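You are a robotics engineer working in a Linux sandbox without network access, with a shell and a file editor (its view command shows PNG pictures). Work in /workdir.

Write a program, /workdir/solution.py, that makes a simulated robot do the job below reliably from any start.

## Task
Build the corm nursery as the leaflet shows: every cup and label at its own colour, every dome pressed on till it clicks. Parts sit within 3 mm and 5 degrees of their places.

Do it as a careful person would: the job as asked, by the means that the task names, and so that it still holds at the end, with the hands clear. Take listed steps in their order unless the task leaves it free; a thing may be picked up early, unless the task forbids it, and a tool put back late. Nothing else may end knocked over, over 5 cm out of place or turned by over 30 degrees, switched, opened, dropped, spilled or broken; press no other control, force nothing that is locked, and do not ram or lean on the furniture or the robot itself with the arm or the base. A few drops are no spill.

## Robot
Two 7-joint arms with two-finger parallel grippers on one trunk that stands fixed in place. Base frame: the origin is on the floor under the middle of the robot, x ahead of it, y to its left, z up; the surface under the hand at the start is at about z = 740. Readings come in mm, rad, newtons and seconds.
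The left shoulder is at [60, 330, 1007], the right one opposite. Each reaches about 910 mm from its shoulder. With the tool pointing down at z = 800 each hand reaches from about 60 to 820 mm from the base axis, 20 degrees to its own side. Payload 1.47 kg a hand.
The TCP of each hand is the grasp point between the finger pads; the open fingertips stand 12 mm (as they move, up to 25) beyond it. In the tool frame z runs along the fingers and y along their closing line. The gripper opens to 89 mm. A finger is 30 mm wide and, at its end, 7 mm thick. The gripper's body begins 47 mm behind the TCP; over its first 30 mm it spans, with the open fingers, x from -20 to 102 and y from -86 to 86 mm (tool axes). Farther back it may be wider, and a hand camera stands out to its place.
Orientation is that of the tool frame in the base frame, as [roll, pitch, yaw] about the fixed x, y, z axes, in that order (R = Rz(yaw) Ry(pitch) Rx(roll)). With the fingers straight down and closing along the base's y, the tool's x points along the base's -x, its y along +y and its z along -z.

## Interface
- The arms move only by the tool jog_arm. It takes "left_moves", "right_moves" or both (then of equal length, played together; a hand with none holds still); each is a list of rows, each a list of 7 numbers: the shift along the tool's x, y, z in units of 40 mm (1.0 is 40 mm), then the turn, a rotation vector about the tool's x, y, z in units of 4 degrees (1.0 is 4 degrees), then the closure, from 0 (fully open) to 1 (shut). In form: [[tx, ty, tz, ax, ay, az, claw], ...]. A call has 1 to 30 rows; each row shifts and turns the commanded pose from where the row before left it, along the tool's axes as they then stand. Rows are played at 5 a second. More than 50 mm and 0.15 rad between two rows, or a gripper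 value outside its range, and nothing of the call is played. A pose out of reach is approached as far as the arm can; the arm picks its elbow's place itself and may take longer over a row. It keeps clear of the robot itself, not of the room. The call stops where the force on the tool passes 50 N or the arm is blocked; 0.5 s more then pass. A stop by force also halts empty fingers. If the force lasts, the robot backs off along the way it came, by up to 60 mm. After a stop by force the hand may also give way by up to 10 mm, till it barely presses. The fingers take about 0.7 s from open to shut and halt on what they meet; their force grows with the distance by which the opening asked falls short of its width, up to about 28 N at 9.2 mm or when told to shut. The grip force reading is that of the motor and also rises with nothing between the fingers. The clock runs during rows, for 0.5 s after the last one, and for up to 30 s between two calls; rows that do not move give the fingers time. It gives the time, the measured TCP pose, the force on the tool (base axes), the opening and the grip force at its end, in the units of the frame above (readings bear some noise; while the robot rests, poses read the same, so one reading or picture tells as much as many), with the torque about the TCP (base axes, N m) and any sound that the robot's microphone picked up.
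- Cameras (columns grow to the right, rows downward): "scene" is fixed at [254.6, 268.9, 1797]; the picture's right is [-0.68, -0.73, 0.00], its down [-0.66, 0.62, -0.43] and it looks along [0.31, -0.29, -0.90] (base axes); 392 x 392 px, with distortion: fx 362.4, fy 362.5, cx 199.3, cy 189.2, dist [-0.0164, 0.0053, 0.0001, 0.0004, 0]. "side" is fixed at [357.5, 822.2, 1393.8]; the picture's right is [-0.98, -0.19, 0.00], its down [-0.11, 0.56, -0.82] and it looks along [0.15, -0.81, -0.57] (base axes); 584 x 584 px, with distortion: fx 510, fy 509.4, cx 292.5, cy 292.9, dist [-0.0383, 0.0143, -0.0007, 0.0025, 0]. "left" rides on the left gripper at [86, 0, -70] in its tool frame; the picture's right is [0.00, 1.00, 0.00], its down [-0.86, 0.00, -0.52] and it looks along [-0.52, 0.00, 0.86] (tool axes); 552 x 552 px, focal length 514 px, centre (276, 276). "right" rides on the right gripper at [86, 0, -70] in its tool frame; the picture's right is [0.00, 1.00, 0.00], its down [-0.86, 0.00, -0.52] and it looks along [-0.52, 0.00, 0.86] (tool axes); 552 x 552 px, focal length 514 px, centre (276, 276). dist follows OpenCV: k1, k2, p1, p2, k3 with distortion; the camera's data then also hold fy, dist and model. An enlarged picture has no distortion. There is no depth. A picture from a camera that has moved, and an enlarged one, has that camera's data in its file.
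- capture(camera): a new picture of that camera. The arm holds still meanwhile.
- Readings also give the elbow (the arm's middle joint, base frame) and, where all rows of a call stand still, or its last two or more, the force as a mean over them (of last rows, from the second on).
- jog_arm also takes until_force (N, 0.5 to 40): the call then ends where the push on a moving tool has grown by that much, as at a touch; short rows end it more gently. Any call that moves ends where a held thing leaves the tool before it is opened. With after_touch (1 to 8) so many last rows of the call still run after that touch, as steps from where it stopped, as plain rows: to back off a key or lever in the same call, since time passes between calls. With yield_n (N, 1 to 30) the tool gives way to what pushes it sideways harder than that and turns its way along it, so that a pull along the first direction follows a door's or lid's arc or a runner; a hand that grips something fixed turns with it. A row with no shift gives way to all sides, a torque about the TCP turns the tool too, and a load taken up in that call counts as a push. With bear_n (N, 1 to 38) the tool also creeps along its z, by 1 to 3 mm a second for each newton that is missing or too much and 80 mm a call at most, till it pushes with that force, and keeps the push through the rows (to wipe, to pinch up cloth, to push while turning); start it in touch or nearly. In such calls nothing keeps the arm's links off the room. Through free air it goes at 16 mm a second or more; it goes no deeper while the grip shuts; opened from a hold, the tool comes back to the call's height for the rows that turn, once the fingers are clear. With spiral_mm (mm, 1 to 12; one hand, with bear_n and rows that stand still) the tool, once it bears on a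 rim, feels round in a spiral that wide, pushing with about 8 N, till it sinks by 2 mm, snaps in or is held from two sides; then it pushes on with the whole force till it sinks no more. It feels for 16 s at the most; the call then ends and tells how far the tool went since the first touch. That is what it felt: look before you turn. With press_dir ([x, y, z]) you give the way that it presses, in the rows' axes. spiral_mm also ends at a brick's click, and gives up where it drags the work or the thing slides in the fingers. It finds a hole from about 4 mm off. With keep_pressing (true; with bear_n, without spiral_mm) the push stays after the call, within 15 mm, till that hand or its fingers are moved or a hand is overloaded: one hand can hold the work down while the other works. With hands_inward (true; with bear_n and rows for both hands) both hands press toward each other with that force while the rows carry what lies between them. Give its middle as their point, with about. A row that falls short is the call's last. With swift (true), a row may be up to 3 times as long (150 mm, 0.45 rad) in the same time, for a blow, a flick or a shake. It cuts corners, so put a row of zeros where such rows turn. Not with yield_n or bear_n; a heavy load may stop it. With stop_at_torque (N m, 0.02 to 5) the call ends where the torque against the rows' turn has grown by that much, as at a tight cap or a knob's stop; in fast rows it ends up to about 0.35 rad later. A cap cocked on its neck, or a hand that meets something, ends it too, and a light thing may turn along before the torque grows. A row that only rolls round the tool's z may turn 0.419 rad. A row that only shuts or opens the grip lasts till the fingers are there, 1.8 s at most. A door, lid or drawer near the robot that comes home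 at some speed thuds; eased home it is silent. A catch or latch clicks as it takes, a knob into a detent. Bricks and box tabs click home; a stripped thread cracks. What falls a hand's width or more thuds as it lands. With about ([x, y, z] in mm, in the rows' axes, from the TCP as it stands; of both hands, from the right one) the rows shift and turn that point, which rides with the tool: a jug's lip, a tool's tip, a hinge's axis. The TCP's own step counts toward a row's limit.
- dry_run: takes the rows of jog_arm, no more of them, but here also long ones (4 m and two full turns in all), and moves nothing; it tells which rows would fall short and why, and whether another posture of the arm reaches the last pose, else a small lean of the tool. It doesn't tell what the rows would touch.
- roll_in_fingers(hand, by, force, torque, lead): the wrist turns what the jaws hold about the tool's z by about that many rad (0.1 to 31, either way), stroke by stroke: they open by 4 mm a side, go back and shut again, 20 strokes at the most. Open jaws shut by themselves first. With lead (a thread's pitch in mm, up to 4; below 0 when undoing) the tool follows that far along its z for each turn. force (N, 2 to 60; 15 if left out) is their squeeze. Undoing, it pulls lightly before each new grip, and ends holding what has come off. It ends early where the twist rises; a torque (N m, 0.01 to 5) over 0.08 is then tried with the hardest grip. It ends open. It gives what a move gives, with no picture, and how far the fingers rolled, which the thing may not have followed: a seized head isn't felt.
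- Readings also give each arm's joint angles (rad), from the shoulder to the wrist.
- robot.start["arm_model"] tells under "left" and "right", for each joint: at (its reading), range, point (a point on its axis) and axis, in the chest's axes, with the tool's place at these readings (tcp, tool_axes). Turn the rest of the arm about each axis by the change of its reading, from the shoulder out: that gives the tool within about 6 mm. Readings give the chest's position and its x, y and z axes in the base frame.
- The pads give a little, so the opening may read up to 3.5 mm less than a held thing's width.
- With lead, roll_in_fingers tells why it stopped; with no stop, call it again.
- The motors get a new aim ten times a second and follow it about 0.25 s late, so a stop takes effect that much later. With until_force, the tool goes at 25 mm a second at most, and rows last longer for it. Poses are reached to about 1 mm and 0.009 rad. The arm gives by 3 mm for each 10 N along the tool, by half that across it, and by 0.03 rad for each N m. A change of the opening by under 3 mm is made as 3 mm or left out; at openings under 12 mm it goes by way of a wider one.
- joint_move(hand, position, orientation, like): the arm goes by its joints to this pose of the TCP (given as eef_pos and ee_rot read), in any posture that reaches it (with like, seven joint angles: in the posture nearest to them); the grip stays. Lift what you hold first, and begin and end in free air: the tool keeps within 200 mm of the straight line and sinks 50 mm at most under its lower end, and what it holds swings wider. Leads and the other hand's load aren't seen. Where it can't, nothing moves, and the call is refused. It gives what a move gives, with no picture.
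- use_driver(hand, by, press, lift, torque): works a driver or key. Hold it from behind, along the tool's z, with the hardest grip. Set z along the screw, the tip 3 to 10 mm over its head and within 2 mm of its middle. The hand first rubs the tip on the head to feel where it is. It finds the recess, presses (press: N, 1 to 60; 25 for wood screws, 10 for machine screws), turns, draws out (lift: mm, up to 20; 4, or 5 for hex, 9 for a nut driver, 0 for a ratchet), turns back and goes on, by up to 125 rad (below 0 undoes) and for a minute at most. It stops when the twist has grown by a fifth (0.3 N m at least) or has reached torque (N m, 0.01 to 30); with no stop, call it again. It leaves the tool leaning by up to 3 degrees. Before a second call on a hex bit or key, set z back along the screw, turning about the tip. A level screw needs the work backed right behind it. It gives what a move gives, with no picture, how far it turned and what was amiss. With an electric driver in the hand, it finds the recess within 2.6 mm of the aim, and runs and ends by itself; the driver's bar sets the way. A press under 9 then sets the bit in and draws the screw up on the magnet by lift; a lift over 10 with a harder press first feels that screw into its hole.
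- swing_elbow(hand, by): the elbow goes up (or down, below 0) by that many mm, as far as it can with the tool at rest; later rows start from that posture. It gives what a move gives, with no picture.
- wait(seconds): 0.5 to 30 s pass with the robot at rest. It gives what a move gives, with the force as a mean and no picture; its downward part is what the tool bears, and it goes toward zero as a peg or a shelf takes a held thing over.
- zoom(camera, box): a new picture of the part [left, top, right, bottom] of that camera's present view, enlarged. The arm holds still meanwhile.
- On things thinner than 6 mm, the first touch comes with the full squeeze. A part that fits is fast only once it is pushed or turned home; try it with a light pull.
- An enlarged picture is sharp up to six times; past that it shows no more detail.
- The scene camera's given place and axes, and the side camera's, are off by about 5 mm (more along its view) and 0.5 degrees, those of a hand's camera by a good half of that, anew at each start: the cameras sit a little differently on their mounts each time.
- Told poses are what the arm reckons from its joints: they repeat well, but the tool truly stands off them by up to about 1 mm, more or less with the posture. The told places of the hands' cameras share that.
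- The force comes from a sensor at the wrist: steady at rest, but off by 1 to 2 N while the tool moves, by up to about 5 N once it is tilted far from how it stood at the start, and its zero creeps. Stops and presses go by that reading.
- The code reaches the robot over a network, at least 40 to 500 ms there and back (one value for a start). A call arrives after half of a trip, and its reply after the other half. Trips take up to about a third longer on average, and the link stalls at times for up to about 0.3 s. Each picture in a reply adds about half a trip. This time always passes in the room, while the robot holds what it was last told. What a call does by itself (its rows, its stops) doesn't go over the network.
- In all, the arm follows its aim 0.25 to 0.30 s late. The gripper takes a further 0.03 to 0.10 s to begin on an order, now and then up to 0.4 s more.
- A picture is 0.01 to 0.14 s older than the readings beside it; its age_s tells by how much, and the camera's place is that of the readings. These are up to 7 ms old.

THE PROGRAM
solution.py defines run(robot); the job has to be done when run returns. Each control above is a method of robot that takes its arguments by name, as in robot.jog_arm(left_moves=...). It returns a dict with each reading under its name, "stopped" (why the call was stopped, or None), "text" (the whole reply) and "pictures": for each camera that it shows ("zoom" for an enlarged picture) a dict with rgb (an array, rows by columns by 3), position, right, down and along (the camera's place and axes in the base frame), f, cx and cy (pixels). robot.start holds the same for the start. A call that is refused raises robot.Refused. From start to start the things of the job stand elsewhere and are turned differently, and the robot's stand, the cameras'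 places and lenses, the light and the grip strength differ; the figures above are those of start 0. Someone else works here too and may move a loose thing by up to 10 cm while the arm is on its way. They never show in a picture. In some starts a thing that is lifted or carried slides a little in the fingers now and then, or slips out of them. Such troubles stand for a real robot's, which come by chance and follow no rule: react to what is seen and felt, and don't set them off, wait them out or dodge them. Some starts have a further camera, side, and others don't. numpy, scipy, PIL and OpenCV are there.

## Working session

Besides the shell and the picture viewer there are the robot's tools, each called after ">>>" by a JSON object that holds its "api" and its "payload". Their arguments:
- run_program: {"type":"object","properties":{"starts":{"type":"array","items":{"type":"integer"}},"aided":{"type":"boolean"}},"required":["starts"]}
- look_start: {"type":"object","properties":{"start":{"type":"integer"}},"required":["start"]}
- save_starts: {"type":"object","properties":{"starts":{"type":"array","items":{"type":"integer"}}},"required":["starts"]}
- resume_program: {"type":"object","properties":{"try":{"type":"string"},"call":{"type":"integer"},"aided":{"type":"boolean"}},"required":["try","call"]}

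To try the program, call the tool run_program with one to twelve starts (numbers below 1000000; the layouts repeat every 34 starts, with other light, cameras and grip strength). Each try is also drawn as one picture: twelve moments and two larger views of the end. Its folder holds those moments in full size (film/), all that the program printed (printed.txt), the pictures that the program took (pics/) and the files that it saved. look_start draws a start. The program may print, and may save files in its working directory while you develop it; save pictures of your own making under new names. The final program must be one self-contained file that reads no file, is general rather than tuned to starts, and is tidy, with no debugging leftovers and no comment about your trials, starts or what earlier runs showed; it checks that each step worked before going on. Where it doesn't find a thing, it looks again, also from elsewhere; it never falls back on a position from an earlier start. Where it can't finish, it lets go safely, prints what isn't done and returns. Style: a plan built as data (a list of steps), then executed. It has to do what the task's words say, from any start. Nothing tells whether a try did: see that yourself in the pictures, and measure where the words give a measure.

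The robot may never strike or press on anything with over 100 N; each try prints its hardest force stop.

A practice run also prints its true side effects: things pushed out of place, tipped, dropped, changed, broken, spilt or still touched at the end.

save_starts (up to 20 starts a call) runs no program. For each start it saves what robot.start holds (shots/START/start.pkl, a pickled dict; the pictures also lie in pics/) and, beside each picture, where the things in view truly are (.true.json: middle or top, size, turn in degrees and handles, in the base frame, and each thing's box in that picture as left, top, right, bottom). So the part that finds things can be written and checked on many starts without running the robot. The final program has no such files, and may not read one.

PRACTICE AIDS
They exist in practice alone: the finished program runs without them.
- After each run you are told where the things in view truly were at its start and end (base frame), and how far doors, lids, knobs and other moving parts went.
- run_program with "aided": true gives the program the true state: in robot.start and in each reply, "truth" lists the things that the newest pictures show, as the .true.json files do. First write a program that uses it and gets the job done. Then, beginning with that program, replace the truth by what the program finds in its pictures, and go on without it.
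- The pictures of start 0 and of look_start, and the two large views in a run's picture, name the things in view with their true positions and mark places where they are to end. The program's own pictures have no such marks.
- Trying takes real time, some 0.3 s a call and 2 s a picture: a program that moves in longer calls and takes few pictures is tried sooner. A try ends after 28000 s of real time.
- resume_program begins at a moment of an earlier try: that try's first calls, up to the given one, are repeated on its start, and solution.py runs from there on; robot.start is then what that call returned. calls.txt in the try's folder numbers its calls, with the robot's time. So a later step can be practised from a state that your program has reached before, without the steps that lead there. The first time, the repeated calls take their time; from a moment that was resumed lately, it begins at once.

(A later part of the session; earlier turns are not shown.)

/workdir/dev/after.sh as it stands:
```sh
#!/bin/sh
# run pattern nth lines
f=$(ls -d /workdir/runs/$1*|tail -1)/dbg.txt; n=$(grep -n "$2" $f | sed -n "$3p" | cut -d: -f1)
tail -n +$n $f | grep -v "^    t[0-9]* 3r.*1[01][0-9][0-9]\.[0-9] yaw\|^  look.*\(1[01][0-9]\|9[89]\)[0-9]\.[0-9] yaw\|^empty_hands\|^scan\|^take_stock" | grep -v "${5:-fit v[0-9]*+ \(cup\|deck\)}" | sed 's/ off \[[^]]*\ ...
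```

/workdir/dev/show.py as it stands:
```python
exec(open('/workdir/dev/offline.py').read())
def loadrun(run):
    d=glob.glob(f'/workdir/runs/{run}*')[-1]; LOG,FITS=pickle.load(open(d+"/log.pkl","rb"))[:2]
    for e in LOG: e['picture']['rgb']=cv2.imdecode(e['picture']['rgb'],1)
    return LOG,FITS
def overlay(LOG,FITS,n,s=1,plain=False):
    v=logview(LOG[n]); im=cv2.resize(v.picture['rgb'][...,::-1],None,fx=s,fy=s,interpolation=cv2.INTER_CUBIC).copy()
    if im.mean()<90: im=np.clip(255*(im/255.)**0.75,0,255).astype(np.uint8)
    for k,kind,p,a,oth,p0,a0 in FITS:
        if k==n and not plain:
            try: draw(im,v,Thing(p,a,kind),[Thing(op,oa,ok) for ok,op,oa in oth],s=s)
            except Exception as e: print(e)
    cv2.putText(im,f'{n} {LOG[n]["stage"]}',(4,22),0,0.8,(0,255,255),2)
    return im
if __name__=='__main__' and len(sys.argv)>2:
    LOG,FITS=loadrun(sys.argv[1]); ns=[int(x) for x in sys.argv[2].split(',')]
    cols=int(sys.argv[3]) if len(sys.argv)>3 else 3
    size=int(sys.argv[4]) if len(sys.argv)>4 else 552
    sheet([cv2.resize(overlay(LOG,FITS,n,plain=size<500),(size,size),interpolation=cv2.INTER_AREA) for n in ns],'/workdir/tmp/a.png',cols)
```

```bash
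cd /workdir; for s in 72 77 78; do echo == $s; grep -c "pop\|thud" runs/031_start$s/dbg.txt; grep -n "steadies\|peak\|^!!" runs/031_start$s/dbg.txt | head -12; done; dev/after.sh 031_start72 "^steady" 2 50
```

```text
== 72
0
281:   steadies [('left', '(527.2 126.2 800.4 yaw -19.6 lean 60.1)', '[-0.5 0.8 0.6 1.9 0.7 1.1 -0.8]')]
428:   steadies [('left', '(527.2 126.2 800.4 yaw -19.6 lean 60.1)', '[-0.5 0.8 0.6 1.9 0.7 1.1 -0.8]'), ('right', '(530.1 -153.5 800.3 yaw 20.5 lean 60.2)', '[-0.2 0.7 0.2 1.8 0.9 1.3 -0.9]')]
472:!! put: the label doesn't go home
509:!! put: the label doesn't go home
546:!! put: the label doesn't go home
583:!! put: the label doesn't go home
620:!! put: the label doesn't go home
657:!! put: the label doesn't go home
695:!! put: the label doesn't go home
732:!! put: the label doesn't go home
769:!! put: the label doesn't go home
773:peak MB 610.368 cpu 59.876693967
== 77
0
282:   steadies [('left', '(560.0 18.6 797.1 yaw -38.1 lean 60.0)', '[-0.3 1.2 0.8 1.3 0.2 1.3 -0.5]')]
429:   steadies [('left', '(560.0 18.6 797.1 yaw -38.1 lean 60.0)', '[-0.3 1.2 0.8 1.3 0.2 1.3 -0.5]'), ('right', '(319.1 16.0 804.2 yaw 111.4 lean 30.2)', '[0.4 0.1 0.5 2.6 -1.5 0.3 0.4]')]
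493:!! put: the label doesn't go home
533:!! put: the label doesn't go home
573:!! put: the label doesn't go home
610:!! put: the label doesn't go home
649:!! put: the label doesn't go home
669:!! put: the label doesn't go home
691:!! put: the label doesn't go home
748:   steadies [('left', '(549.7 18.9 799.7 yaw 1.7 lean 50.1)', '[-0.1 0.6 0.6 2.0 1.1 0.6 -0.6]')]
773:peak MB 622.268 cpu 68.382649827
== 78
0
131:!! pick: the deck isn't where it was
319:   steadies [('left', '(601.9 -26.6 801.3 yaw -29.2 lean 60.3)', '[-0.2 1.2 0.8 1.2 0.3 1.2 -0.4]')]
469:   steadies [('left', '(601.9 -26.6 801.3 yaw -29.2 lean 60.3)', '[-0.2 1.2 0.8 1.2 0.3 1.2 -0.4]'), ('right', '(567.8 -120.5 797.6 yaw 0.3 lean 60.0)', '[-0.3 0.7 0.4 2.0 1.1 0.9 -0.8]')]
537:peak MB 576.868 cpu 67.418268255
steady 
    t812 10r unti3.0 (530.3 -153.2 804.0 yaw 20.4 lean 60.1) F [-2.4, -0.6, -1.8] op 0.0 
    t814 10r bear4.0 keepTrue (530.1 -153.5 800.3 yaw 20.5 lean 60.2) F [-4.6, -1.9, 5.3] op 0.0 
   steadies [('left', '(527.2 126.2 800.4 yaw -19.6 lean 60.1)', '[-0.5 0.8 0.6 1.9 0.7 1.1 -0.8]'), ('right', '(530.1 -153.5 800.3 yaw 20.5 lean 60.2)', '[-0.2 0.7 0.2 1
choose_way ['white label in its socket']
  left cost 16.3 (606.2 391.1 748.0 yaw 100.0 lean 0.0) pick (606.2 391.1 830.5 yaw -80.0 lean 0.0) direct
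pick 
    t818 3r  (526.5 125.2 877.4 yaw -19.5 lean 60.0) F [-0.3, 0.4, -0.3] op 0.0 
  look 71 left (606.8 390.6 875.6 yaw -80.0 lean 0.4)
    fit v71 label (605.6 390.4 748.0 yaw 100.9 lean 0.0) d [ 0.1  0.  -0. ] r [ 0.  -0.   0.3] m 0.95
    t825 3r  (605.7 390.2 876.0 yaw -79.3 lean 0.1) F [0.1, 0.5, 0.0] op 21.2 
    t827 10r unti5.0 (605.8 390.1 830.5 yaw -79.3 lean 0.1) F [-0.3, 0.5, -0.5] op 21.2 
    t829 3r  (605.6 390.3 830.8 yaw -79.3 lean 0.1) F [-0.1, 0.3, -0.3] op 2.9 
put 
  look 72 left (494.4 111.7 897.3 yaw -89.6 lean 0.3)
    fit v72 label (494.2 111.3 815.1 yaw 90.6 lean 0.5) d [ 0.3  0.1 -0.6] r [0.1 0.3 0. ] m 0.83
    fit v72 label (494.2 110.9 819.1 yaw 90.6 lean 1.2) d [ 0.4  0.1 -0. ] r [ 0.1 -0.1  0. ] m 0.95
    fit v72 deck (522.0 -13.5 777.0 yaw -89.4 lean 0.0) d [ 0.1 -0.   0. ] r [0. 0. 0.] m 0.81
    t836 3r  (493.4 92.2 897.6 yaw -89.6 lean 1.4) F [-0.4, 0.4, -0.1] op 2.9 
    t837 3r unti5.0 (493.5 92.0 887.2 yaw -89.6 lean 1.4) F [0.1, 0.4, 0.3] op 2.9 
    t839 3r  (494.4 91.6 887.4 yaw -89.6 lean 1.4) F [0.0, 0.4, 0.4] op 2.9 
    t840 18r unti4.0 (493.9 91.4 882.2 yaw -89.6 lean 1.4) F [-0.6, 0.5, 0.0] op 2.9 ['touch']
    t843 10r bear6 (493.9 90.9 863.6 yaw -89.6 lean 1.4) F [-0.3, -0.3, 1.2] op 2.9 
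    t846 10r bear10 (494.5 90.6 863.6 yaw -89.6 lean 1.3) F [-2.9, 1.4, 10.6] op 2.9 
    t849 10r bear12 (494.6 90.5 863.5 yaw -89.5 lean 1.2) F [-3.6, 1.8, 13.7] op 2.9 
  look 73 left (494.0 111.5 898.5 yaw -89.6 lean 0.2)
    fit v73 label (493.8 110.7 820.5 yaw 90.6 lean 1.4) d [ 0.1  0.  -0.2] r [ 0.  -0.1 -0. ] m 0.94
    fit v73 label (493.8 112.0 818.0 yaw 90.6 lean 0.9) d [ 0.6  0.  -0.4] r [-0.   0.4 -0. ] m 0.96
    fit v73 deck (522.0 -13.3 777.0 yaw -89.6 lean 0.0) d [-0.1  0.2  0. ] r [ 0.   0.  -0.1] m 0.79
    t855 3r  (494.8 92.3 898.8 yaw -89.5 lean 1.4) F [-0.1, 0.3, -0.1] op 2.9 
    t857 3r unti5.0 (494.3 92.2 887.2 yaw -89.5 lean 1.4) F [0.0, 0.1, -0.1] op 2.9 
    t858 3r  (494.3 92.2 887.5 yaw -90.0 lean 1.4) F [-0.1, 0.4, 0.0] op 2.9 
    t862 18r unti4.0 (493.7 91.9 863.6 yaw -90.0 lean 2.0) F [-0.8, -1.6, 0.8] op 2.9 ['touch']
    t864 10r bear6 (494.2 92.0 863.5 yaw -90.0 lean 2.0) F [-2.2, -1.7, 6.0] op 2.9 
    t867 10r bear10 (494.6 91.7 863.6 yaw -90.0 lean 1.9) F [-3.6, -0.5, 11.8] op 2.9 
    t870 10r bear12 (494.8 91.7 863.6 yaw -90.0 lean 1.9) F [-3.8, -0.6, 11.6] op 3.2 
  look 74 left (494.0 112.0 898.3 yaw -89.5 lean 0.2)
    fit v74 label (494.2 111.4 820.5 yaw 90.8 lean 1.7) d [ 0.1 -0.  -0.2] r [ 0.  -0.1 -0. ] m 0.94
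    fit v74 label (494.2 113.0 816.9 yaw 90.7 lean 3.5) d [ 0.1 -0.   0.1] r [ 0.  -0.2  0. ] m 0.82
    fit v74 deck (522.3 -12.8 777.0 yaw -89.5 lean 0.0) d [0.4 0.  0. ] r [0.  0.  0.3] m 0.76
    t876 3r  (494.8 93.2 898.4 yaw -89.5 lean 1.6) F [-0.6, 0.5, -0.1] op 2.9 
    t877 3r unti5.0 (494.5 93.4 886.8 yaw -89.5 lean 1.6) F [-0.1, 0.7, 0.1] op 2.9 
    t878 3r  (494.1 92.4 887.0 yaw -90.0 lean 1.6) F [-0.2, 0.5, 0.3] op 2.9 
    t882 18r unti4.0 (493.9 91.9 863.8 yaw -90.0 lean 1.7) F [-0.2, -0.9, 0.1] op 2.9 ['touch']
    t885 10r bear6 (494.1 92.1 863.7 yaw -90.0 lean 1.8) F [-1.3, -1.1, 5.3] op 2.9 
    t888 10r bear10 (494.7 92.0 863.6 yaw -90.0 lean 1.7) F [-2.8, -0.1, 9.4] op 2.9 
    t890 10r bear12 (495.0 91.9 863.6 yaw -90.0 lean 1.7) F [-3.6, 0.3, 11.4] op 2.9 
!! put: the label doesn't go home
set_down 
put 
```

```bash
cd /workdir; python3 dev/show.py 031_start72 72,73 2; dev/after.sh 031_start77 "^steady" 2 75 "unti5|3r  " | cut -c1-190
```

```text
steady 
    t802 10r unti3.0 (318.9 15.9 810.2 yaw 111.5 lean 30.1) F [0.7, -0.9, -0.2] op 0.0 
    t804 10r bear4.0 keepTrue (319.1 16.0 804.2 yaw 111.4 lean 30.2) F [-0.4, -3.1, 5.3] op 0.0 
   steadies [('left', '(560.0 18.6 797.1 yaw -38.1 lean 60.0)', '[-0.3 1.2 0.8 1.3 0.2 1.3 -0.5]'), ('right', '(319.1 16.0 804.2 yaw 111.4 lean 30.2)', '[0.4 0.1 0.5 2.6 
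choose_way ['white label in its socket']
  left cost 16.1 (404.6 372.4 748.0 yaw 95.8 lean 0.0) pick (404.6 372.4 830.5 yaw -84.2 lean 0.0) direct
pick 
  look 71 left (404.8 372.3 874.1 yaw -84.1 lean 0.2)
    fit v71 label (404.8 372.5 748.0 yaw 96.4 lean 0.0) d [ 0.3 -0.7  0. ] r [-0.   0.  -0.5] m 0.98
    t813 3r  (404.7 372.3 874.1 yaw -83.6 lean 0.2) F [0.6, 0.2, -0.5] op 21.1 
    t815 9r unti5.0 (404.4 372.5 829.8 yaw -83.6 lean 0.2) F [0.4, 0.2, -0.4] op 21.1 
    t817 3r  (405.0 371.9 830.0 yaw -83.6 lean 0.2) F [0.5, 0.3, -0.3] op 2.9 
put 
  look 72 left (526.8 -20.3 946.6 yaw -18.4 lean 0.4)
    fit v72 label (526.7 -19.6 865.0 yaw 161.6 lean 0.4) d [ 0.2 -0.1 -0.4] r [ 0. -0.  0.] m 0.86
    fit v72 label (523.9 -18.7 863.2 yaw 161.6 lean 0.3) d [-0.  -0.1 -0.4] r [-0.  -0.2 -0. ] m 0.89
    fit v72 deck (443.0 -20.9 777.0 yaw 161.5 lean 0.0) d [0.7 0.6 0. ] r [-0.   0.  -0.1] m 0.47
    t824 3r  (549.0 -27.7 946.1 yaw -18.4 lean 0.3) F [0.2, 0.3, -0.2] op 2.9 
    t827 12r unti5.0 (549.2 -28.6 891.1 yaw -18.4 lean 0.3) F [0.3, 0.5, -0.5] op 2.9 
    t829 3r  (549.6 -27.2 891.4 yaw -18.4 lean 0.3) F [0.1, 0.3, -0.5] op 2.9 
    t833 18r unti4.0 (549.9 -27.5 863.1 yaw -18.4 lean 0.3) F [-0.5, 0.5, -0.4] op 2.9 ['touch']
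    t835 10r bear6 (550.0 -27.6 863.1 yaw -18.4 lean 0.2) F [-2.5, 1.5, 5.7] op 2.9 
    t837 3r  (549.8 -27.5 863.1 yaw -18.4 lean 0.3) F [0.3, 0.1, -0.7] op 16.6 
  look 73 left (550.1 -27.6 908.0 yaw -18.7 lean 0.3)
    fit v73 label (548.7 -26.6 780.8 yaw 161.5 lean 0.4) d [ 0.2  0.4 -0.2] r [0.4 0.1 0. ] m 0.95
choose_way ['purple label in its socket']
  left cost 0.9 (464.2 379.9 748.0 yaw 96.0 lean 0.0) pick (464.2 379.9 830.5 yaw -84.0 lean 0.0) direct
pick 
  look 74 left (465.2 379.9 875.3 yaw -84.0 lean 0.3)
    fit v74 label (465.1 379.3 748.0 yaw 96.2 lean 0.0) d [0.  0.2 0. ] r [-0.  -0.  -0.3] m 0.85
    t848 3r  (465.9 379.5 875.2 yaw -84.1 lean 0.1) F [0.4, -0.1, -0.3] op 21.1 
    t851 9r unti5.0 (465.5 379.3 829.9 yaw -84.1 lean 0.0) F [0.2, 0.4, -0.3] op 21.1 
    t852 3r  (465.5 379.3 830.0 yaw -84.1 lean 0.0) F [0.2, 0.2, -0.1] op 2.9 
put 
  look 75 left (511.7 -72.0 945.5 yaw -18.5 lean 0.1)
    fit v75 label (511.7 -72.1 863.8 yaw 161.8 lean 0.1) d [-0.  -0.1 -0.3] r [ 0.1 -0.   0. ] m 0.92
    fit v75 label (500.1 -68.8 872.1 yaw 161.8 lean 11.8) d [0.4 0.6 0. ] r [-0.4  0.1 -0. ] m 0.80
    fit v75 deck (442.9 -21.8 777.0 yaw 161.5 lean 0.0) d [ 0.6 -0.9  0. ] r [ 0. -0. -0.] m 0.51
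    t860 3r  (531.9 -80.5 945.1 yaw -18.7 lean 0.2) F [0.2, 0.4, -0.6] op 2.9 
    t864 12r unti5.0 (532.2 -80.3 889.9 yaw -18.8 lean 0.1) F [-0.1, 0.5, -0.3] op 2.9 
    t865 3r  (532.1 -80.3 890.0 yaw -18.8 lean 0.1) F [0.2, 0.2, -0.3] op 2.9 
    t869 18r unti4.0 (531.4 -80.5 865.7 yaw -18.7 lean 0.2) F [-0.7, 0.7, -0.4] op 2.9 ['touch']
    t871 10r bear6 (531.6 -80.6 865.7 yaw -18.8 lean 0.3) F [-2.6, 1.4, 5.8] op 2.9 
    t874 10r bear10 (531.7 -80.7 865.7 yaw -18.8 lean 0.4) F [-4.2, 2.1, 10.1] op 2.9 
    t877 10r bear12 (531.9 -80.8 865.7 yaw -18.7 lean 0.4) F [-4.7, 2.3, 11.9] op 2.9 
  look 76 left (511.5 -72.0 945.5 yaw -18.8 lean 0.1)
    fit v76 label (511.2 -72.0 863.8 yaw 161.6 lean 0.2) d [ 0.  0. -0.] r [-0. -0.  0.] m 0.93
    fit v76 label (492.9 -66.4 858.2 yaw 161.5 lean 9.2) d [0.3 0.6 0.2] r [-0.3  0.3 -0. ] m 0.53
    fit v76 deck (442.7 -21.6 777.0 yaw 161.5 lean 0.0) d [ 0.5 -0.5  0. ] r [ 0.  -0.   0.1] m 0.46
    t883 3r  (532.0 -80.3 945.4 yaw -18.8 lean 0.2) F [0.0, 0.2, -0.6] op 2.9 
    t886 11r unti5.0 (531.9 -80.7 890.5 yaw -18.7 lean 0.3) F [0.1, 0.3, -0.6] op 2.9 
    t887 3r  (531.9 -80.7 890.9 yaw -18.7 lean 0.4) F [0.1, 0.2, -0.3] op 2.9 
    t891 18r unti4.0 (531.1 -80.2 866.0 yaw -18.7 lean 0.4) F [-1.0, 0.4, -0.2] op 2.9 ['touch']
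    t894 10r bear6 (531.5 -80.5 866.0 yaw -18.7 lean 0.2) F [-4.0, 1.8, 6.0] op 2.9 
    t897 10r bear10 (531.5 -80.5 865.9 yaw -18.7 lean 0.2) F [-3.7, 1.9, 9.7] op 2.9 
    t899 10r bear12 (531.6 -80.5 865.9 yaw -18.7 lean 0.2) F [-5.2, 2.9, 12.8] op 2.9 
  look 77 left (511.6 -73.4 945.7 yaw -18.7 lean 0.3)
    fit v77 label (511.5 -72.9 864.0 yaw 161.6 lean 0.5) d [ 0.   0.  -0.1] r [ 0.  -0.1  0. ] m 0.93
    fit v77 label (494.4 -67.7 858.3 yaw 161.6 lean 8.2) d [0.1 0.6 0. ] r [-0.4 -0.  -0. ] m 0.52
    fit v77 deck (442.9 -21.6 777.0 yaw 161.6 lean 0.0) d [ 0.3 -0.8  0. ] r [ 0. -0.  0.] m 0.49
    t905 3r  (532.7 -79.7 945.8 yaw -18.7 lean 0.2) F [0.2, 0.0, -0.3] op 2.9 
    t908 12r unti5.0 (532.1 -79.9 890.2 yaw -18.7 lean 0.6) F [0.1, 0.0, -0.3] op 2.9 
    t910 3r  (532.2 -79.8 890.7 yaw -18.7 lean 0.6) F [0.0, 0.0, -0.3] op 2.9 
    t914 18r unti4.0 (531.2 -80.2 865.8 yaw -18.7 lean 0.5) F [-0.4, 0.5, -0.2] op 2.9 ['touch']
    t916 10r bear6 (531.5 -80.5 865.8 yaw -18.7 lean 0.3) F [-2.5, 1.5, 5.9] op 2.9 
    t919 10r bear10 (531.6 -80.6 865.7 yaw -18.7 lean 0.3) F [-4.0, 2.4, 10.5] op 2.9 
    t922 10r bear12 (531.7 -80.7 865.7 yaw -18.7 lean 0.3) F [-4.5, 2.7, 11.4] op 2.9 
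!! put: the label doesn't go home
set_down 
put 
  look 78 left (462.7 400.7 865.7 yaw -83.5 lean 0.2)
    fit v78 label (462.8 401.3 784.1 yaw 96.9 lean 0.7) d [-0.3  0.2 -0.1] r [-0.2 -0.4 -0. ] m 0.93
    fit v78 label (462.5 403.5 780.1 yaw 96.9 lean 0.5) d [ 0.1  0.2 -0.5] r [-0.2 -0.2 -0. ] m 0.95
    fit v78 stand (436.4 375.7 740.0 yaw 96.6 lean 0.0) d [-0.3 -0.1 -0. ] r [0.  0.  0.3] m 0.65
    t932 3r  (466.4 379.8 865.8 yaw -83.9 lean 0.6) F [0.1, 0.1, -0.7] op 2.9 
```

View /workdir/tmp/a.png

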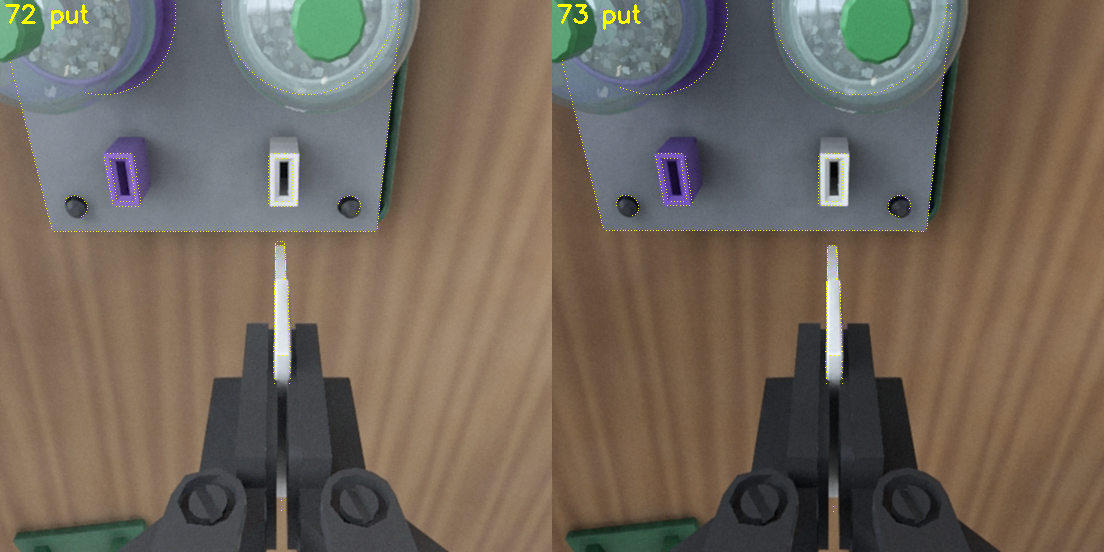

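```bash
cd /workdir; sed -n '655,773p' runs/031_start77/dbg.txt | grep -v "unti5\|3r  (.*op 2.9" | cut -c1-200
```

```text
    fit v90 label (466.9 397.8 774.3 yaw 99.7 lean 4.4) d [-0.4 -0.   0.8] r [ 0.1 -0.4  0. ] m 0.85
    fit v90 stand (439.4 370.8 740.0 yaw 100.2 lean 0.0) d [-0.3 -0.1  0. ] r [0.  0.  0.3] m 0.84
  look 91 left (466.1 399.6 866.8 yaw -80.8 lean 1.1) q[-0.8 -0.1 0.6 2.4 0.1 0.8 -1.6]
    fit v91 label (465.9 396.7 784.5 yaw 99.6 lean 0.3) d [ 0.1  1.  -0. ] r [-0.7 -0.   0. ] m 0.74
    fit v91 label (464.4 405.5 782.9 yaw 99.5 lean 11.8) d [ 0.1  1.1 -0.1] r [-0.7  0.   0. ] m 0.91
    fit v91 stand (440.7 364.7 740.0 yaw 97.1 lean 0.0) d [ 0.2 -1.1 -0. ] r [ 0.  -0.  -1.7] m 0.39
  look 92 left (465.8 399.5 869.4 yaw -80.6 lean 1.5) q[-0.7 -0.1 0.6 2.4 0.1 0.8 -1.6]
    fit v92 label (463.0 404.2 785.5 yaw 99.4 lean 11.5) d [ 0.4  0.9 -0. ] r [-0.6  0.   0. ] m 0.84
    fit v92 label (461.9 413.3 787.0 yaw 99.5 lean 19.4) d [ 0.5  0.4 -0.1] r [-0.2  0.   0. ] m 0.67
    fit v92 stand (440.0 362.3 740.0 yaw 93.4 lean 0.0) d [-0.1 -0.2  0. ] r [ 0.   0.  -0.7] m 0.86
!! put: the label doesn't go home
empty_hands 
set_down 
put 
  look 93 left (472.0 338.4 867.4 yaw 93.3 lean 12.8) q[-1.5 -0.6 1.5 2.4 0.5 0.9 1.3]
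    fit v93 label (472.6 350.0 784.2 yaw -86.6 lean 0.8) d [ 0.2 -0.5 -0.1] r [0.3 0.1 0. ] m 0.88
    fit v93 label (473.4 335.0 774.1 yaw -86.5 lean 12.0) d [ 0.4 -0.5  0.5] r [0.4 0.2 0. ] m 0.79
    fit v93 stand (440.7 362.7 740.0 yaw 92.7 lean 0.0) d [ 0.1 -0.2  0. ] r [-0.   0.   0.3] m 0.88
  look 94 left (471.0 338.8 866.8 yaw 93.4 lean 13.0) q[-1.5 -0.6 1.5 2.4 0.5 0.9 1.3]
    fit v94 label (471.0 350.3 783.6 yaw -86.4 lean 0.6) d [-0.5 -0.8  0. ] r [0.4 0.  0. ] m 0.89
    fit v94 label (471.8 335.8 773.8 yaw -86.3 lean 11.7) d [ 0.4 -0.9  0.3] r [0.6 0.1 0. ] m 0.92
    fit v94 stand (440.5 363.0 740.0 yaw 92.9 lean 0.0) d [ 0.4  0.3 -0. ] r [-0.   0.   0.2] m 0.89
  look 95 left (472.2 339.0 867.3 yaw 93.3 lean 13.0) q[-1.5 -0.6 1.5 2.4 0.5 0.9 1.3]
    fit v95 label (472.0 350.2 784.0 yaw -86.5 lean 0.4) d [-0.3 -0.4  0. ] r [ 0.3  0.  -0. ] m 0.78
    fit v95 label (473.2 336.1 774.3 yaw -86.6 lean 11.7) d [ 1.  -0.1  0.3] r [ 0.   0.2 -0. ] m 0.90
    fit v95 stand (439.6 362.9 740.0 yaw 93.2 lean 0.0) d [-0.3 -0.  -0. ] r [0.  0.  0.3] m 0.85
!! put: the label doesn't go home
empty_hands 
set_down 
put 
  look 96 left (408.0 386.9 867.5 yaw -87.0 lean 12.5) q[-0.5 -0.2 0.2 2.6 0.3 0.9 -2.0]
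    fit v96 label (408.6 376.8 784.0 yaw 93.3 lean 0.4) d [-0.3 -0.5 -0. ] r [ 0.5 -0.   0. ] m 0.78
    fit v96 label (408.0 386.0 780.3 yaw 93.3 lean 8.9) d [-0.4 -0.4 -0. ] r [ 0.4  0.  -0. ] m 0.91
    fit v96 stand (438.5 362.9 740.0 yaw 92.9 lean 0.0) d [-0.4 -0.   0. ] r [ 0.  -0.  -0.3] m 0.83
    t1261 18r unti4.0 (408.0 375.6 831.6 yaw -87.5 lean 21.1) off [0.3 0.4 4.6] F [-1.1, -0.2, -0.9] op 2.9 ['touch']
    t1264 10r bear6 (409.1 376.1 831.4 yaw -87.6 lean 21.6) off [ 1.1  0.5 -0.2] F [-1.0, 0.1, 6.3] op 3.2 
    t1266 3r  (408.9 376.0 831.5 yaw -87.6 lean 21.6) off [0.9 0.4 4. ] F [-0.7, -0.5, -1.4] op 16.6 
scan 
    t1277 3r  (319.2 15.6 881.4 yaw 111.6 lean 30.0) off [-0.  -0.1  0.5] F [0.8, -1.2, -0.2] op 0.0 
    t1285 3r  (519.9 619.7 1110.0 yaw 20.0 lean 0.1) off [-0.2 -0.3 -0.2] F [0.1, -0.2, -0.9] op 89.0 
    t1291 3r  (414.2 329.8 1154.4 yaw 0.0 lean 21.0) off [-0.4 -0.1  0.4] F [-0.1, -0.1, 0.1] op 89.0 
    t1296 3r  (680.9 330.0 1146.2 yaw 0.1 lean 30.4) off [ 0.2  0.  -0.1] F [-0.3, -0.2, 0.3] op 89.0 
    t1302 3r  (670.2 50.9 1146.7 yaw -0.0 lean 30.2) off [-0.2  0.5  0.2] F [-0.3, 0.0, 0.0] op 89.0 
    t1308 3r  (415.3 50.3 1153.7 yaw -0.2 lean 20.7) off [ 0.5  0.3 -0.1] F [-0.4, -0.2, -0.3] op 89.0 
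  look 100 left (415.3 50.3 1153.7 yaw -0.2 lean 20.7) q[0.7 -0.3 0.1 1.9 -0.3 1.3 0.8]
    t1310 3r  (415.2 50.3 1153.7 yaw -0.2 lean 20.7) off [ 0.2  0.2 -0.1] F [-0.4, 0.1, -0.3] op 89.0 
    t1316 3r  (520.3 -619.0 1108.8 yaw -19.9 lean 0.4) off [ 0.2  0.6 -0.8] F [0.5, -0.4, -0.4] op 89.0 
    t1322 3r  (415.2 -331.0 1153.7 yaw 0.0 lean 20.9) off [ 0.2 -0.6 -0.1] F [0.8, -0.9, -0.4] op 89.0 
    t1327 3r  (680.4 -330.1 1146.6 yaw 0.0 lean 30.1) off [-0.1 -0.1  0.1] F [0.9, -1.0, -0.2] op 89.0 
    t1332 3r  (671.2 -51.1 1146.9 yaw 0.1 lean 30.0) off [ 0.4 -0.7  0.3] F [1.1, -0.9, -0.2] op 89.0 
  look 104 right (415.3 -50.2 1153.5 yaw -0.2 lean 20.8) q[0.7 -0.3 0.1 1.9 -0.3 1.3 0.8]
take_stock 
base 442,-21 0.81; stand 439,367 0.87; labelp 411,365 0.50
inspect 
    t1343 3r  (415.3 -50.2 1153.5 yaw -0.2 lean 20.8) off [ 0.3 -0.1 -0.2] F [1.0, -0.9, -0.3] op 89.0 
  look 105 right (472.6 -43.9 1003.5 yaw -35.9 lean 12.0) q[0.6 0.0 0.1 1.9 -0.2 1.1 1.4]
  look 106 right (397.9 -56.4 999.0 yaw 39.0 lean 35.9) q[0.9 -0.5 -0.3 2.7 -0.3 0.3 0.2]
  look 107 right (426.2 14.5 1002.3 yaw 114.1 lean 12.1) q[1.7 0.1 -1.0 1.9 0.3 1.2 -1.5]
  look 108 right (507.6 32.1 989.1 yaw 39.0 lean 0.1) q[1.5 0.6 -1.1 1.5 0.6 1.4 -0.3]
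    fit v105+ deck (442.4 -21.5 777.0 yaw 161.6 lean 0.0) d [-0.2 -0.2  0. ] r [-0.  -0.  -0.1] m 0.77
    fit v105+ deck (442.4 -21.5 777.1 yaw 161.6 lean 0.1) d [-0.   0.   0.1] r [-0.1  0.   0. ] m 0.77
    fit v105+ cup (500.6 -3.4 753.0 yaw 161.6 lean 0.2) d [0.1 0.4 0. ] r [ 0.2 -0.1 -0. ] m 0.69
    fit v105+ cup (435.3 19.2 753.0 yaw 161.6 lean 0.1) d [-0.5  0.2 -0. ] r [-0.1  0.  -0. ] m 0.63
    fit v105+ cup (368.9 40.8 753.1 yaw 161.6 lean 0.7) d [-0.4 -0.3  0.1] r [-0.6  0.3 -0. ] m 0.66
    fit v105+ cup (479.2 -70.7 752.4 yaw 161.6 lean 0.5) d [ 0.1  0.  -0.6] r [ 0.5 -0.  -0. ] m 0.50
    fit v105+ cup (412.6 -48.6 753.2 yaw 161.6 lean 0.4) d [-0.4 -0.3  0.2] r [-0.3 -0.2  0. ] m 0.41
    fit v105+ cup (346.3 -26.5 752.6 yaw 161.6 lean 0.3) d [-0.3 -0.4 -0.4] r [-0.  -0.3 -0. ] m 0.44
    fit v105+ dome (500.5 -3.5 794.5 yaw 161.6 lean 0.1) d [-0.1 -0.3  0.5] r [-0.   0.1 -0. ] m 0.67
    fit v105+ dome (435.3 19.3 794.4 yaw 161.6 lean 0.1) d [-0.2 -0.3  0.4] r [ 0.   0.1 -0. ] m 0.70
    fit v105+ dome (369.0 41.3 794.3 yaw 161.6 lean 0.1) d [-0.1 -0.5  0.3] r [-0.1  0.1 -0. ] m 0.65
    fit v105+ dome (479.2 -71.1 793.9 yaw 161.6 lean 0.2) d [ 0.1  0.3 -0.1] r [ 0.  -0.1  0. ] m 0.66
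    fit v105+ dome (412.3 -48.4 794.2 yaw 161.6 lean 0.1) d [0.3 0.3 0.2] r [-0.  -0.1 -0. ] m 0.66
    fit v105+ dome (346.2 -26.5 793.8 yaw 161.6 lean 0.4) d [-0.1 -0.  -0.2] r [-0.1 -0.4 -0. ] m 0.71
    fit v105+ label (549.2 -27.5 780.9 yaw 161.6 lean 0.3) d [-0.2 -0.2 -0.1] r [-0.2  0.2  0. ] m 0.83
choose_way ['purple label in its socket']
  right cost 3.2 (411.2 364.8 748.0 yaw 90.2 lean 0.0) pick (411.2 359.5 834.1 yaw 90.2 lean 20.0) direct
steady 
    t1365 3r  (507.9 31.2 1019.8 yaw 39.0 lean 0.1) off [ 0.3 -0.9 -0.2] F [0.6, -0.4, -0.2] op 89.0 
    t1372 3r  (520.5 619.4 1110.6 yaw 20.0 lean 0.1) off [ 0.2 -0.4  0.3] F [0.3, 0.0, -0.9] op 0.0 
    t1380 10r unti3.0 (549.4 18.9 806.6 yaw 1.8 lean 49.9) off [-0.6  0.8 -0.2] F [-1.8, -0.5, -1.7] op 0.0 
    t1382 10r bear4.0 keepTrue (549.7 18.9 799.7 yaw 1.7 lean 50.1) off [-0.3  0.8 -7.1] F [-4.5, 1.6, 4.1] op 0.0 
   steadies [('left', '(549.7 18.9 799.7 yaw 1.7 lean 50.1)', '[-0.1 0.6 0.6 2.0 1.1 0.6 -0.6]')]
choose_way ['purple label in its socket']
  left cost 56.1 (411.2 364.8 748.0 yaw 90.2 lean 0.0) pick (411.2 364.8 830.5 yaw 90.2 lean 0.0) direct
pick 
  look 109 left (410.7 364.9 875.3 yaw 90.1 lean 0.3) q[-0.7 -0.3 0.6 2.6 0.2 0.8 1.3]
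    fit v109 label (408.8 371.8 748.0 yaw 89.4 lean 0.0) d [ 0.1 -1.   0. ] r [-0.   0.   0.4] m 0.71
    t1393 3r  (408.3 372.1 875.4 yaw 89.3 lean 0.3) off [-0.5  0.3 -0. ] F [0.2, -0.1, -0.8] op 20.5 
put 
  look 110 left (511.6 -73.1 946.3 yaw -18.2 lean 0.3) q[0.1 0.6 0.9 1.4 -0.5 1.3 0.7]
    fit v110 label (512.1 -73.2 863.5 yaw -18.1 lean 0.4) d [-0.1 -0.3 -0.1] r [ 0.2 -0.1  0. ] m 0.40
    fit v110 label (492.1 -67.1 855.8 yaw -18.1 lean 11.6) d [-0.3  0.1 -0.1] r [-0.1 -0.   0. ] m 0.78
    fit v110 deck (441.8 -21.2 777.0 yaw 161.4 lean 0.0) d [-0.6  0.2  0. ] r [ 0.  -0.  -0.2] m 0.63
    t1412 18r unti4.0 (531.8 -80.3 881.9 yaw -18.8 lean 11.4) off [-0.1  0.8 15.2] F [-2.4, 0.7, -0.3] op 2.9 ['touch']
    t1415 10r bear6 (532.4 -81.7 876.0 yaw -18.8 lean 11.4) off [ 0.6 -1.4 -5.9] F [-3.6, 1.4, 6.0] op 2.9 
    t1418 10r bear10 (533.2 -82.2 875.4 yaw -18.8 lean 11.7) off [ 1.4 -1.9  3.1] F [-2.9, 1.1, 9.4] op 3.2 
    t1420 3r  (533.5 -82.2 875.2 yaw -18.8 lean 11.7) off [ 1.7 -1.9  5.6] F [-0.3, 0.0, -0.5] op 16.6 
    t1423 3r  (531.6 -80.3 909.2 yaw -18.8 lean 11.7) off [-0.2  0.  -1. ] F [0.0, -0.1, -0.7] op 16.6 
  look 111 left (531.9 -80.4 908.3 yaw -18.8 lean 11.7) q[0.1 0.6 0.8 1.6 -0.7 1.0 0.8]
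    fit v111 label (529.6 -77.4 781.1 yaw 161.4 lean 0.8) d [0.  0.7 0.1] r [ 0.2 -0.7 -0. ] m 0.32
    DOES NOT HOLD
empty_hands 
peak MB 622.268 cpu 68.382649827
```

```bash
cd /workdir; sed -n '494,654p' runs/031_start77/dbg.txt | grep -v "3r  (.*op 2.9\|stand (" | sed 's/off \[[^]]*\]//; s/ q\[.*//' | cut -c1-150 | head -70; python3 dev/show.py 031_start77 74,75,78,110 2 
```

```text
empty_hands 
set_down 
put 
  look 78 left (462.7 400.7 865.7 yaw -83.5 lean 0.2)
    fit v78 label (462.8 401.3 784.1 yaw 96.9 lean 0.7) d [-0.3  0.2 -0.1] r [-0.2 -0.4 -0. ] m 0.93
    fit v78 label (462.5 403.5 780.1 yaw 96.9 lean 0.5) d [ 0.1  0.2 -0.5] r [-0.2 -0.2 -0. ] m 0.95
    t933 2r unti5.0 (467.3 379.3 857.9 yaw -83.9 lean 0.6)  F [0.2, -0.2, -0.4] op 2.9 
    t938 18r unti4.0 (465.9 379.3 832.4 yaw -83.9 lean 0.6)  F [0.1, -0.4, 0.1] op 2.9 ['touch']
    t941 10r bear6 (466.8 379.5 832.1 yaw -84.0 lean 0.5)  F [-0.9, 0.2, 6.5] op 2.9 
    t943 10r bear10 (467.7 379.7 832.1 yaw -84.0 lean 0.4)  F [-2.4, -0.1, 11.0] op 2.9 
    t946 10r bear12 (468.1 379.9 832.1 yaw -84.0 lean 0.5)  F [-2.2, -0.6, 12.9] op 2.9 
  look 79 left (462.5 401.4 866.1 yaw -83.5 lean 0.1)
    fit v79 label (462.6 401.6 784.7 yaw 96.9 lean 0.5) d [ 0.1 -0.2 -0.2] r [0.1 0.  0. ] m 0.93
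    fit v79 label (462.5 403.1 781.9 yaw 96.9 lean 0.6) d [ 0.3 -0.2 -0.1] r [ 0.1 -0.1  0. ] m 0.95
    t954 2r unti5.0 (467.4 377.5 857.6 yaw -85.6 lean 0.6)  F [0.1, -0.1, -0.8] op 2.9 
    t957 18r unti4.0 (467.1 378.8 852.7 yaw -85.6 lean 0.6)  F [0.1, -0.2, -0.7] op 2.9 ['touch']
    t960 10r bear6 (468.5 378.3 832.0 yaw -85.7 lean 0.6)  F [-2.5, -1.4, 9.0] op 2.9 
    t963 10r bear10 (468.9 378.6 832.0 yaw -85.7 lean 0.6)  F [-1.2, -0.9, 8.7] op 2.9 
    t965 10r bear12 (469.3 378.5 832.1 yaw -85.7 lean 0.5)  F [-2.5, -0.6, 13.1] op 2.9 
  look 80 left (461.5 401.6 865.9 yaw -83.7 lean 0.1)
    fit v80 label (461.6 402.2 784.2 yaw 96.6 lean 1.2) d [-0.2  0.   0.4] r [ 0.  -0.6 -0. ] m 0.94
    fit v80 label (461.5 402.9 782.7 yaw 96.6 lean 0.9) d [-0.1  0.  -0. ] r [-0.  -0.3 -0. ] m 0.93
    t974 2r unti5.0 (467.1 377.6 858.0 yaw -85.7 lean 1.0)  F [0.0, -0.5, -0.4] op 2.9 
    t979 18r unti4.0 (467.8 377.2 832.2 yaw -85.6 lean 1.2)  F [0.2, -0.6, 0.0] op 2.9 ['touch']
    t982 10r bear6 (468.8 377.6 832.2 yaw -85.7 lean 1.2)  F [-0.8, -0.9, 5.9] op 2.9 
    t984 10r bear10 (469.3 377.4 832.1 yaw -85.6 lean 1.0)  F [-2.6, -0.1, 10.5] op 2.9 
    t987 10r bear12 (469.7 377.5 832.0 yaw -85.6 lean 1.2)  F [-1.9, -0.7, 12.3] op 2.9 
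!! put: the label doesn't go home
empty_hands 
set_down 
put 
  look 81 left (469.4 354.1 865.8 yaw 94.6 lean 1.2)
    fit v81 label (469.5 355.2 784.1 yaw -85.1 lean 0.1) d [-0.1 -0.   0. ] r [ 0.  -0.1 -0. ] m 0.94
    fit v81 label (469.9 350.8 776.0 yaw -85.1 lean 2.7) d [ 0.1 -0.   0. ] r [-0. -0. -0.] m 0.86
    t1001 2r unti5.0 (468.1 375.1 857.6 yaw 95.0 lean 1.1)  F [0.1, -0.4, -0.3] op 2.9 
    t1006 18r unti4.0 (469.0 376.0 832.4 yaw 95.0 lean 1.1)  F [0.0, -0.1, 0.0] op 2.9 ['touch']
    t1009 10r bear6 (469.6 375.6 832.4 yaw 95.0 lean 1.2)  F [-0.5, -0.2, 4.6] op 2.9 
    t1011 10r bear10 (470.5 375.8 832.3 yaw 95.0 lean 1.0)  F [-1.8, -0.9, 9.8] op 2.9 
    t1014 10r bear12 (470.9 375.7 832.2 yaw 95.0 lean 1.2)  F [-1.9, -0.2, 12.2] op 2.9 
  look 82 left (469.4 354.3 865.6 yaw 94.5 lean 1.3)
    fit v82 label (468.9 355.5 783.9 yaw -85.1 lean 0.3) d [ 0.1  0.  -0. ] r [-0.  0. -0.] m 0.95
    fit v82 label (469.1 353.2 779.4 yaw -85.1 lean 1.2) d [-0.3  0.  -0. ] r [ 0.  -0.3  0. ] m 0.90
    t1022 2r unti5.0 (469.5 376.0 857.5 yaw 94.8 lean 1.3)  F [0.1, -0.2, -0.6] op 2.9 
    t1028 18r unti4.0 (469.9 377.9 832.6 yaw 94.9 lean 1.3)  F [0.3, 0.0, 0.3] op 2.9 ['touch']
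    t1030 10r bear6 (470.9 377.4 832.3 yaw 94.9 lean 1.3)  F [-0.5, 0.3, 4.6] op 2.9 
    t1033 10r bear10 (471.5 377.8 832.4 yaw 94.9 lean 1.2)  F [-1.5, -0.3, 9.5] op 2.9 
    t1036 10r bear12 (471.9 377.6 832.3 yaw 94.9 lean 1.4)  F [-1.1, 0.0, 10.0] op 2.9 
  look 83 left (469.1 354.0 865.5 yaw 94.4 lean 1.4)
    fit v83 label (468.6 355.3 783.8 yaw -85.2 lean 0.3) d [ 0. -0. -0.] r [-0. -0. -0.] m 0.95
    fit v83 label (468.8 353.0 779.3 yaw -85.2 lean 1.1) d [-0.3  0.  -0.1] r [ 0.  -0.4  0. ] m 0.91
    t1044 2r unti5.0 (470.8 378.7 857.6 yaw 95.6 lean 1.2)  F [0.0, -0.7, -0.3] op 2.9 
    t1049 18r unti4.0 (470.6 380.2 832.5 yaw 95.6 lean 1.4)  F [-0.1, 0.0, 0.2] op 2.9 ['touch']
    t1052 10r bear6 (471.1 379.8 832.4 yaw 95.6 lean 1.4)  F [-0.8, 0.1, 5.0] op 2.9 
    t1054 10r bear10 (472.1 380.0 832.2 yaw 95.6 lean 1.2)  F [-1.8, -0.6, 9.7] op 2.9 
    t1057 10r bear12 (472.5 379.9 832.2 yaw 95.6 lean 1.3)  F [-2.1, -0.3, 12.4] op 2.9 
!! put: the label doesn't go home
empty_hands 
set_down 
put 
  look 84 left (408.8 396.7 865.6 yaw -84.1 lean 1.1)
    fit v84 label (409.0 395.7 784.1 yaw 96.2 lean 0.3) d [ 0.1  0.  -0.1] r [ 0.1 -0.   0. ] m 0.94
    fit v84 label (408.8 398.5 778.4 yaw 96.2 lean 1.0) d [ 0.1 -0.   0.1] r [ 0.2 -0.2  0. ] m 0.80
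    t1071 2r unti5.0 (411.7 375.4 857.6 yaw -82.6 lean 1.6)  F [-0.1, 0.0, -0.7] op 2.9 
    t1076 18r unti4.0 (411.4 375.2 832.1 yaw -82.1 lean 1.1)  F [-0.3, 0.0, -0.3] op 2.9 ['touch']
    t1079 10r bear6 (412.1 375.2 832.1 yaw -82.1 lean 1.0)  F [-1.0, -0.1, 5.5] op 2.9 
    t1082 10r bear10 (413.6 375.5 832.0 yaw -82.1 lean 1.2)  F [-1.1, -0.4, 9.2] op 2.9 
    t1084 10r bear12 (414.0 375.7 832.0 yaw -82.1 lean 1.2)  F [-1.8, -0.6, 11.7] op 2.9 
  look 85 left (408.7 396.6 865.7 yaw -84.1 lean 1.2)
    fit v85 label (408.6 395.4 784.3 yaw 96.2 lean 0.1) d [-0.  -0.  -0.1] r [ 0. -0.  0.] m 0.92
    fit v85 label (408.3 398.2 778.7 yaw 96.2 lean 1.0) d [ 0.  -0.1  0. ] r [ 0.1 -0.2  0. ] m 0.82
```

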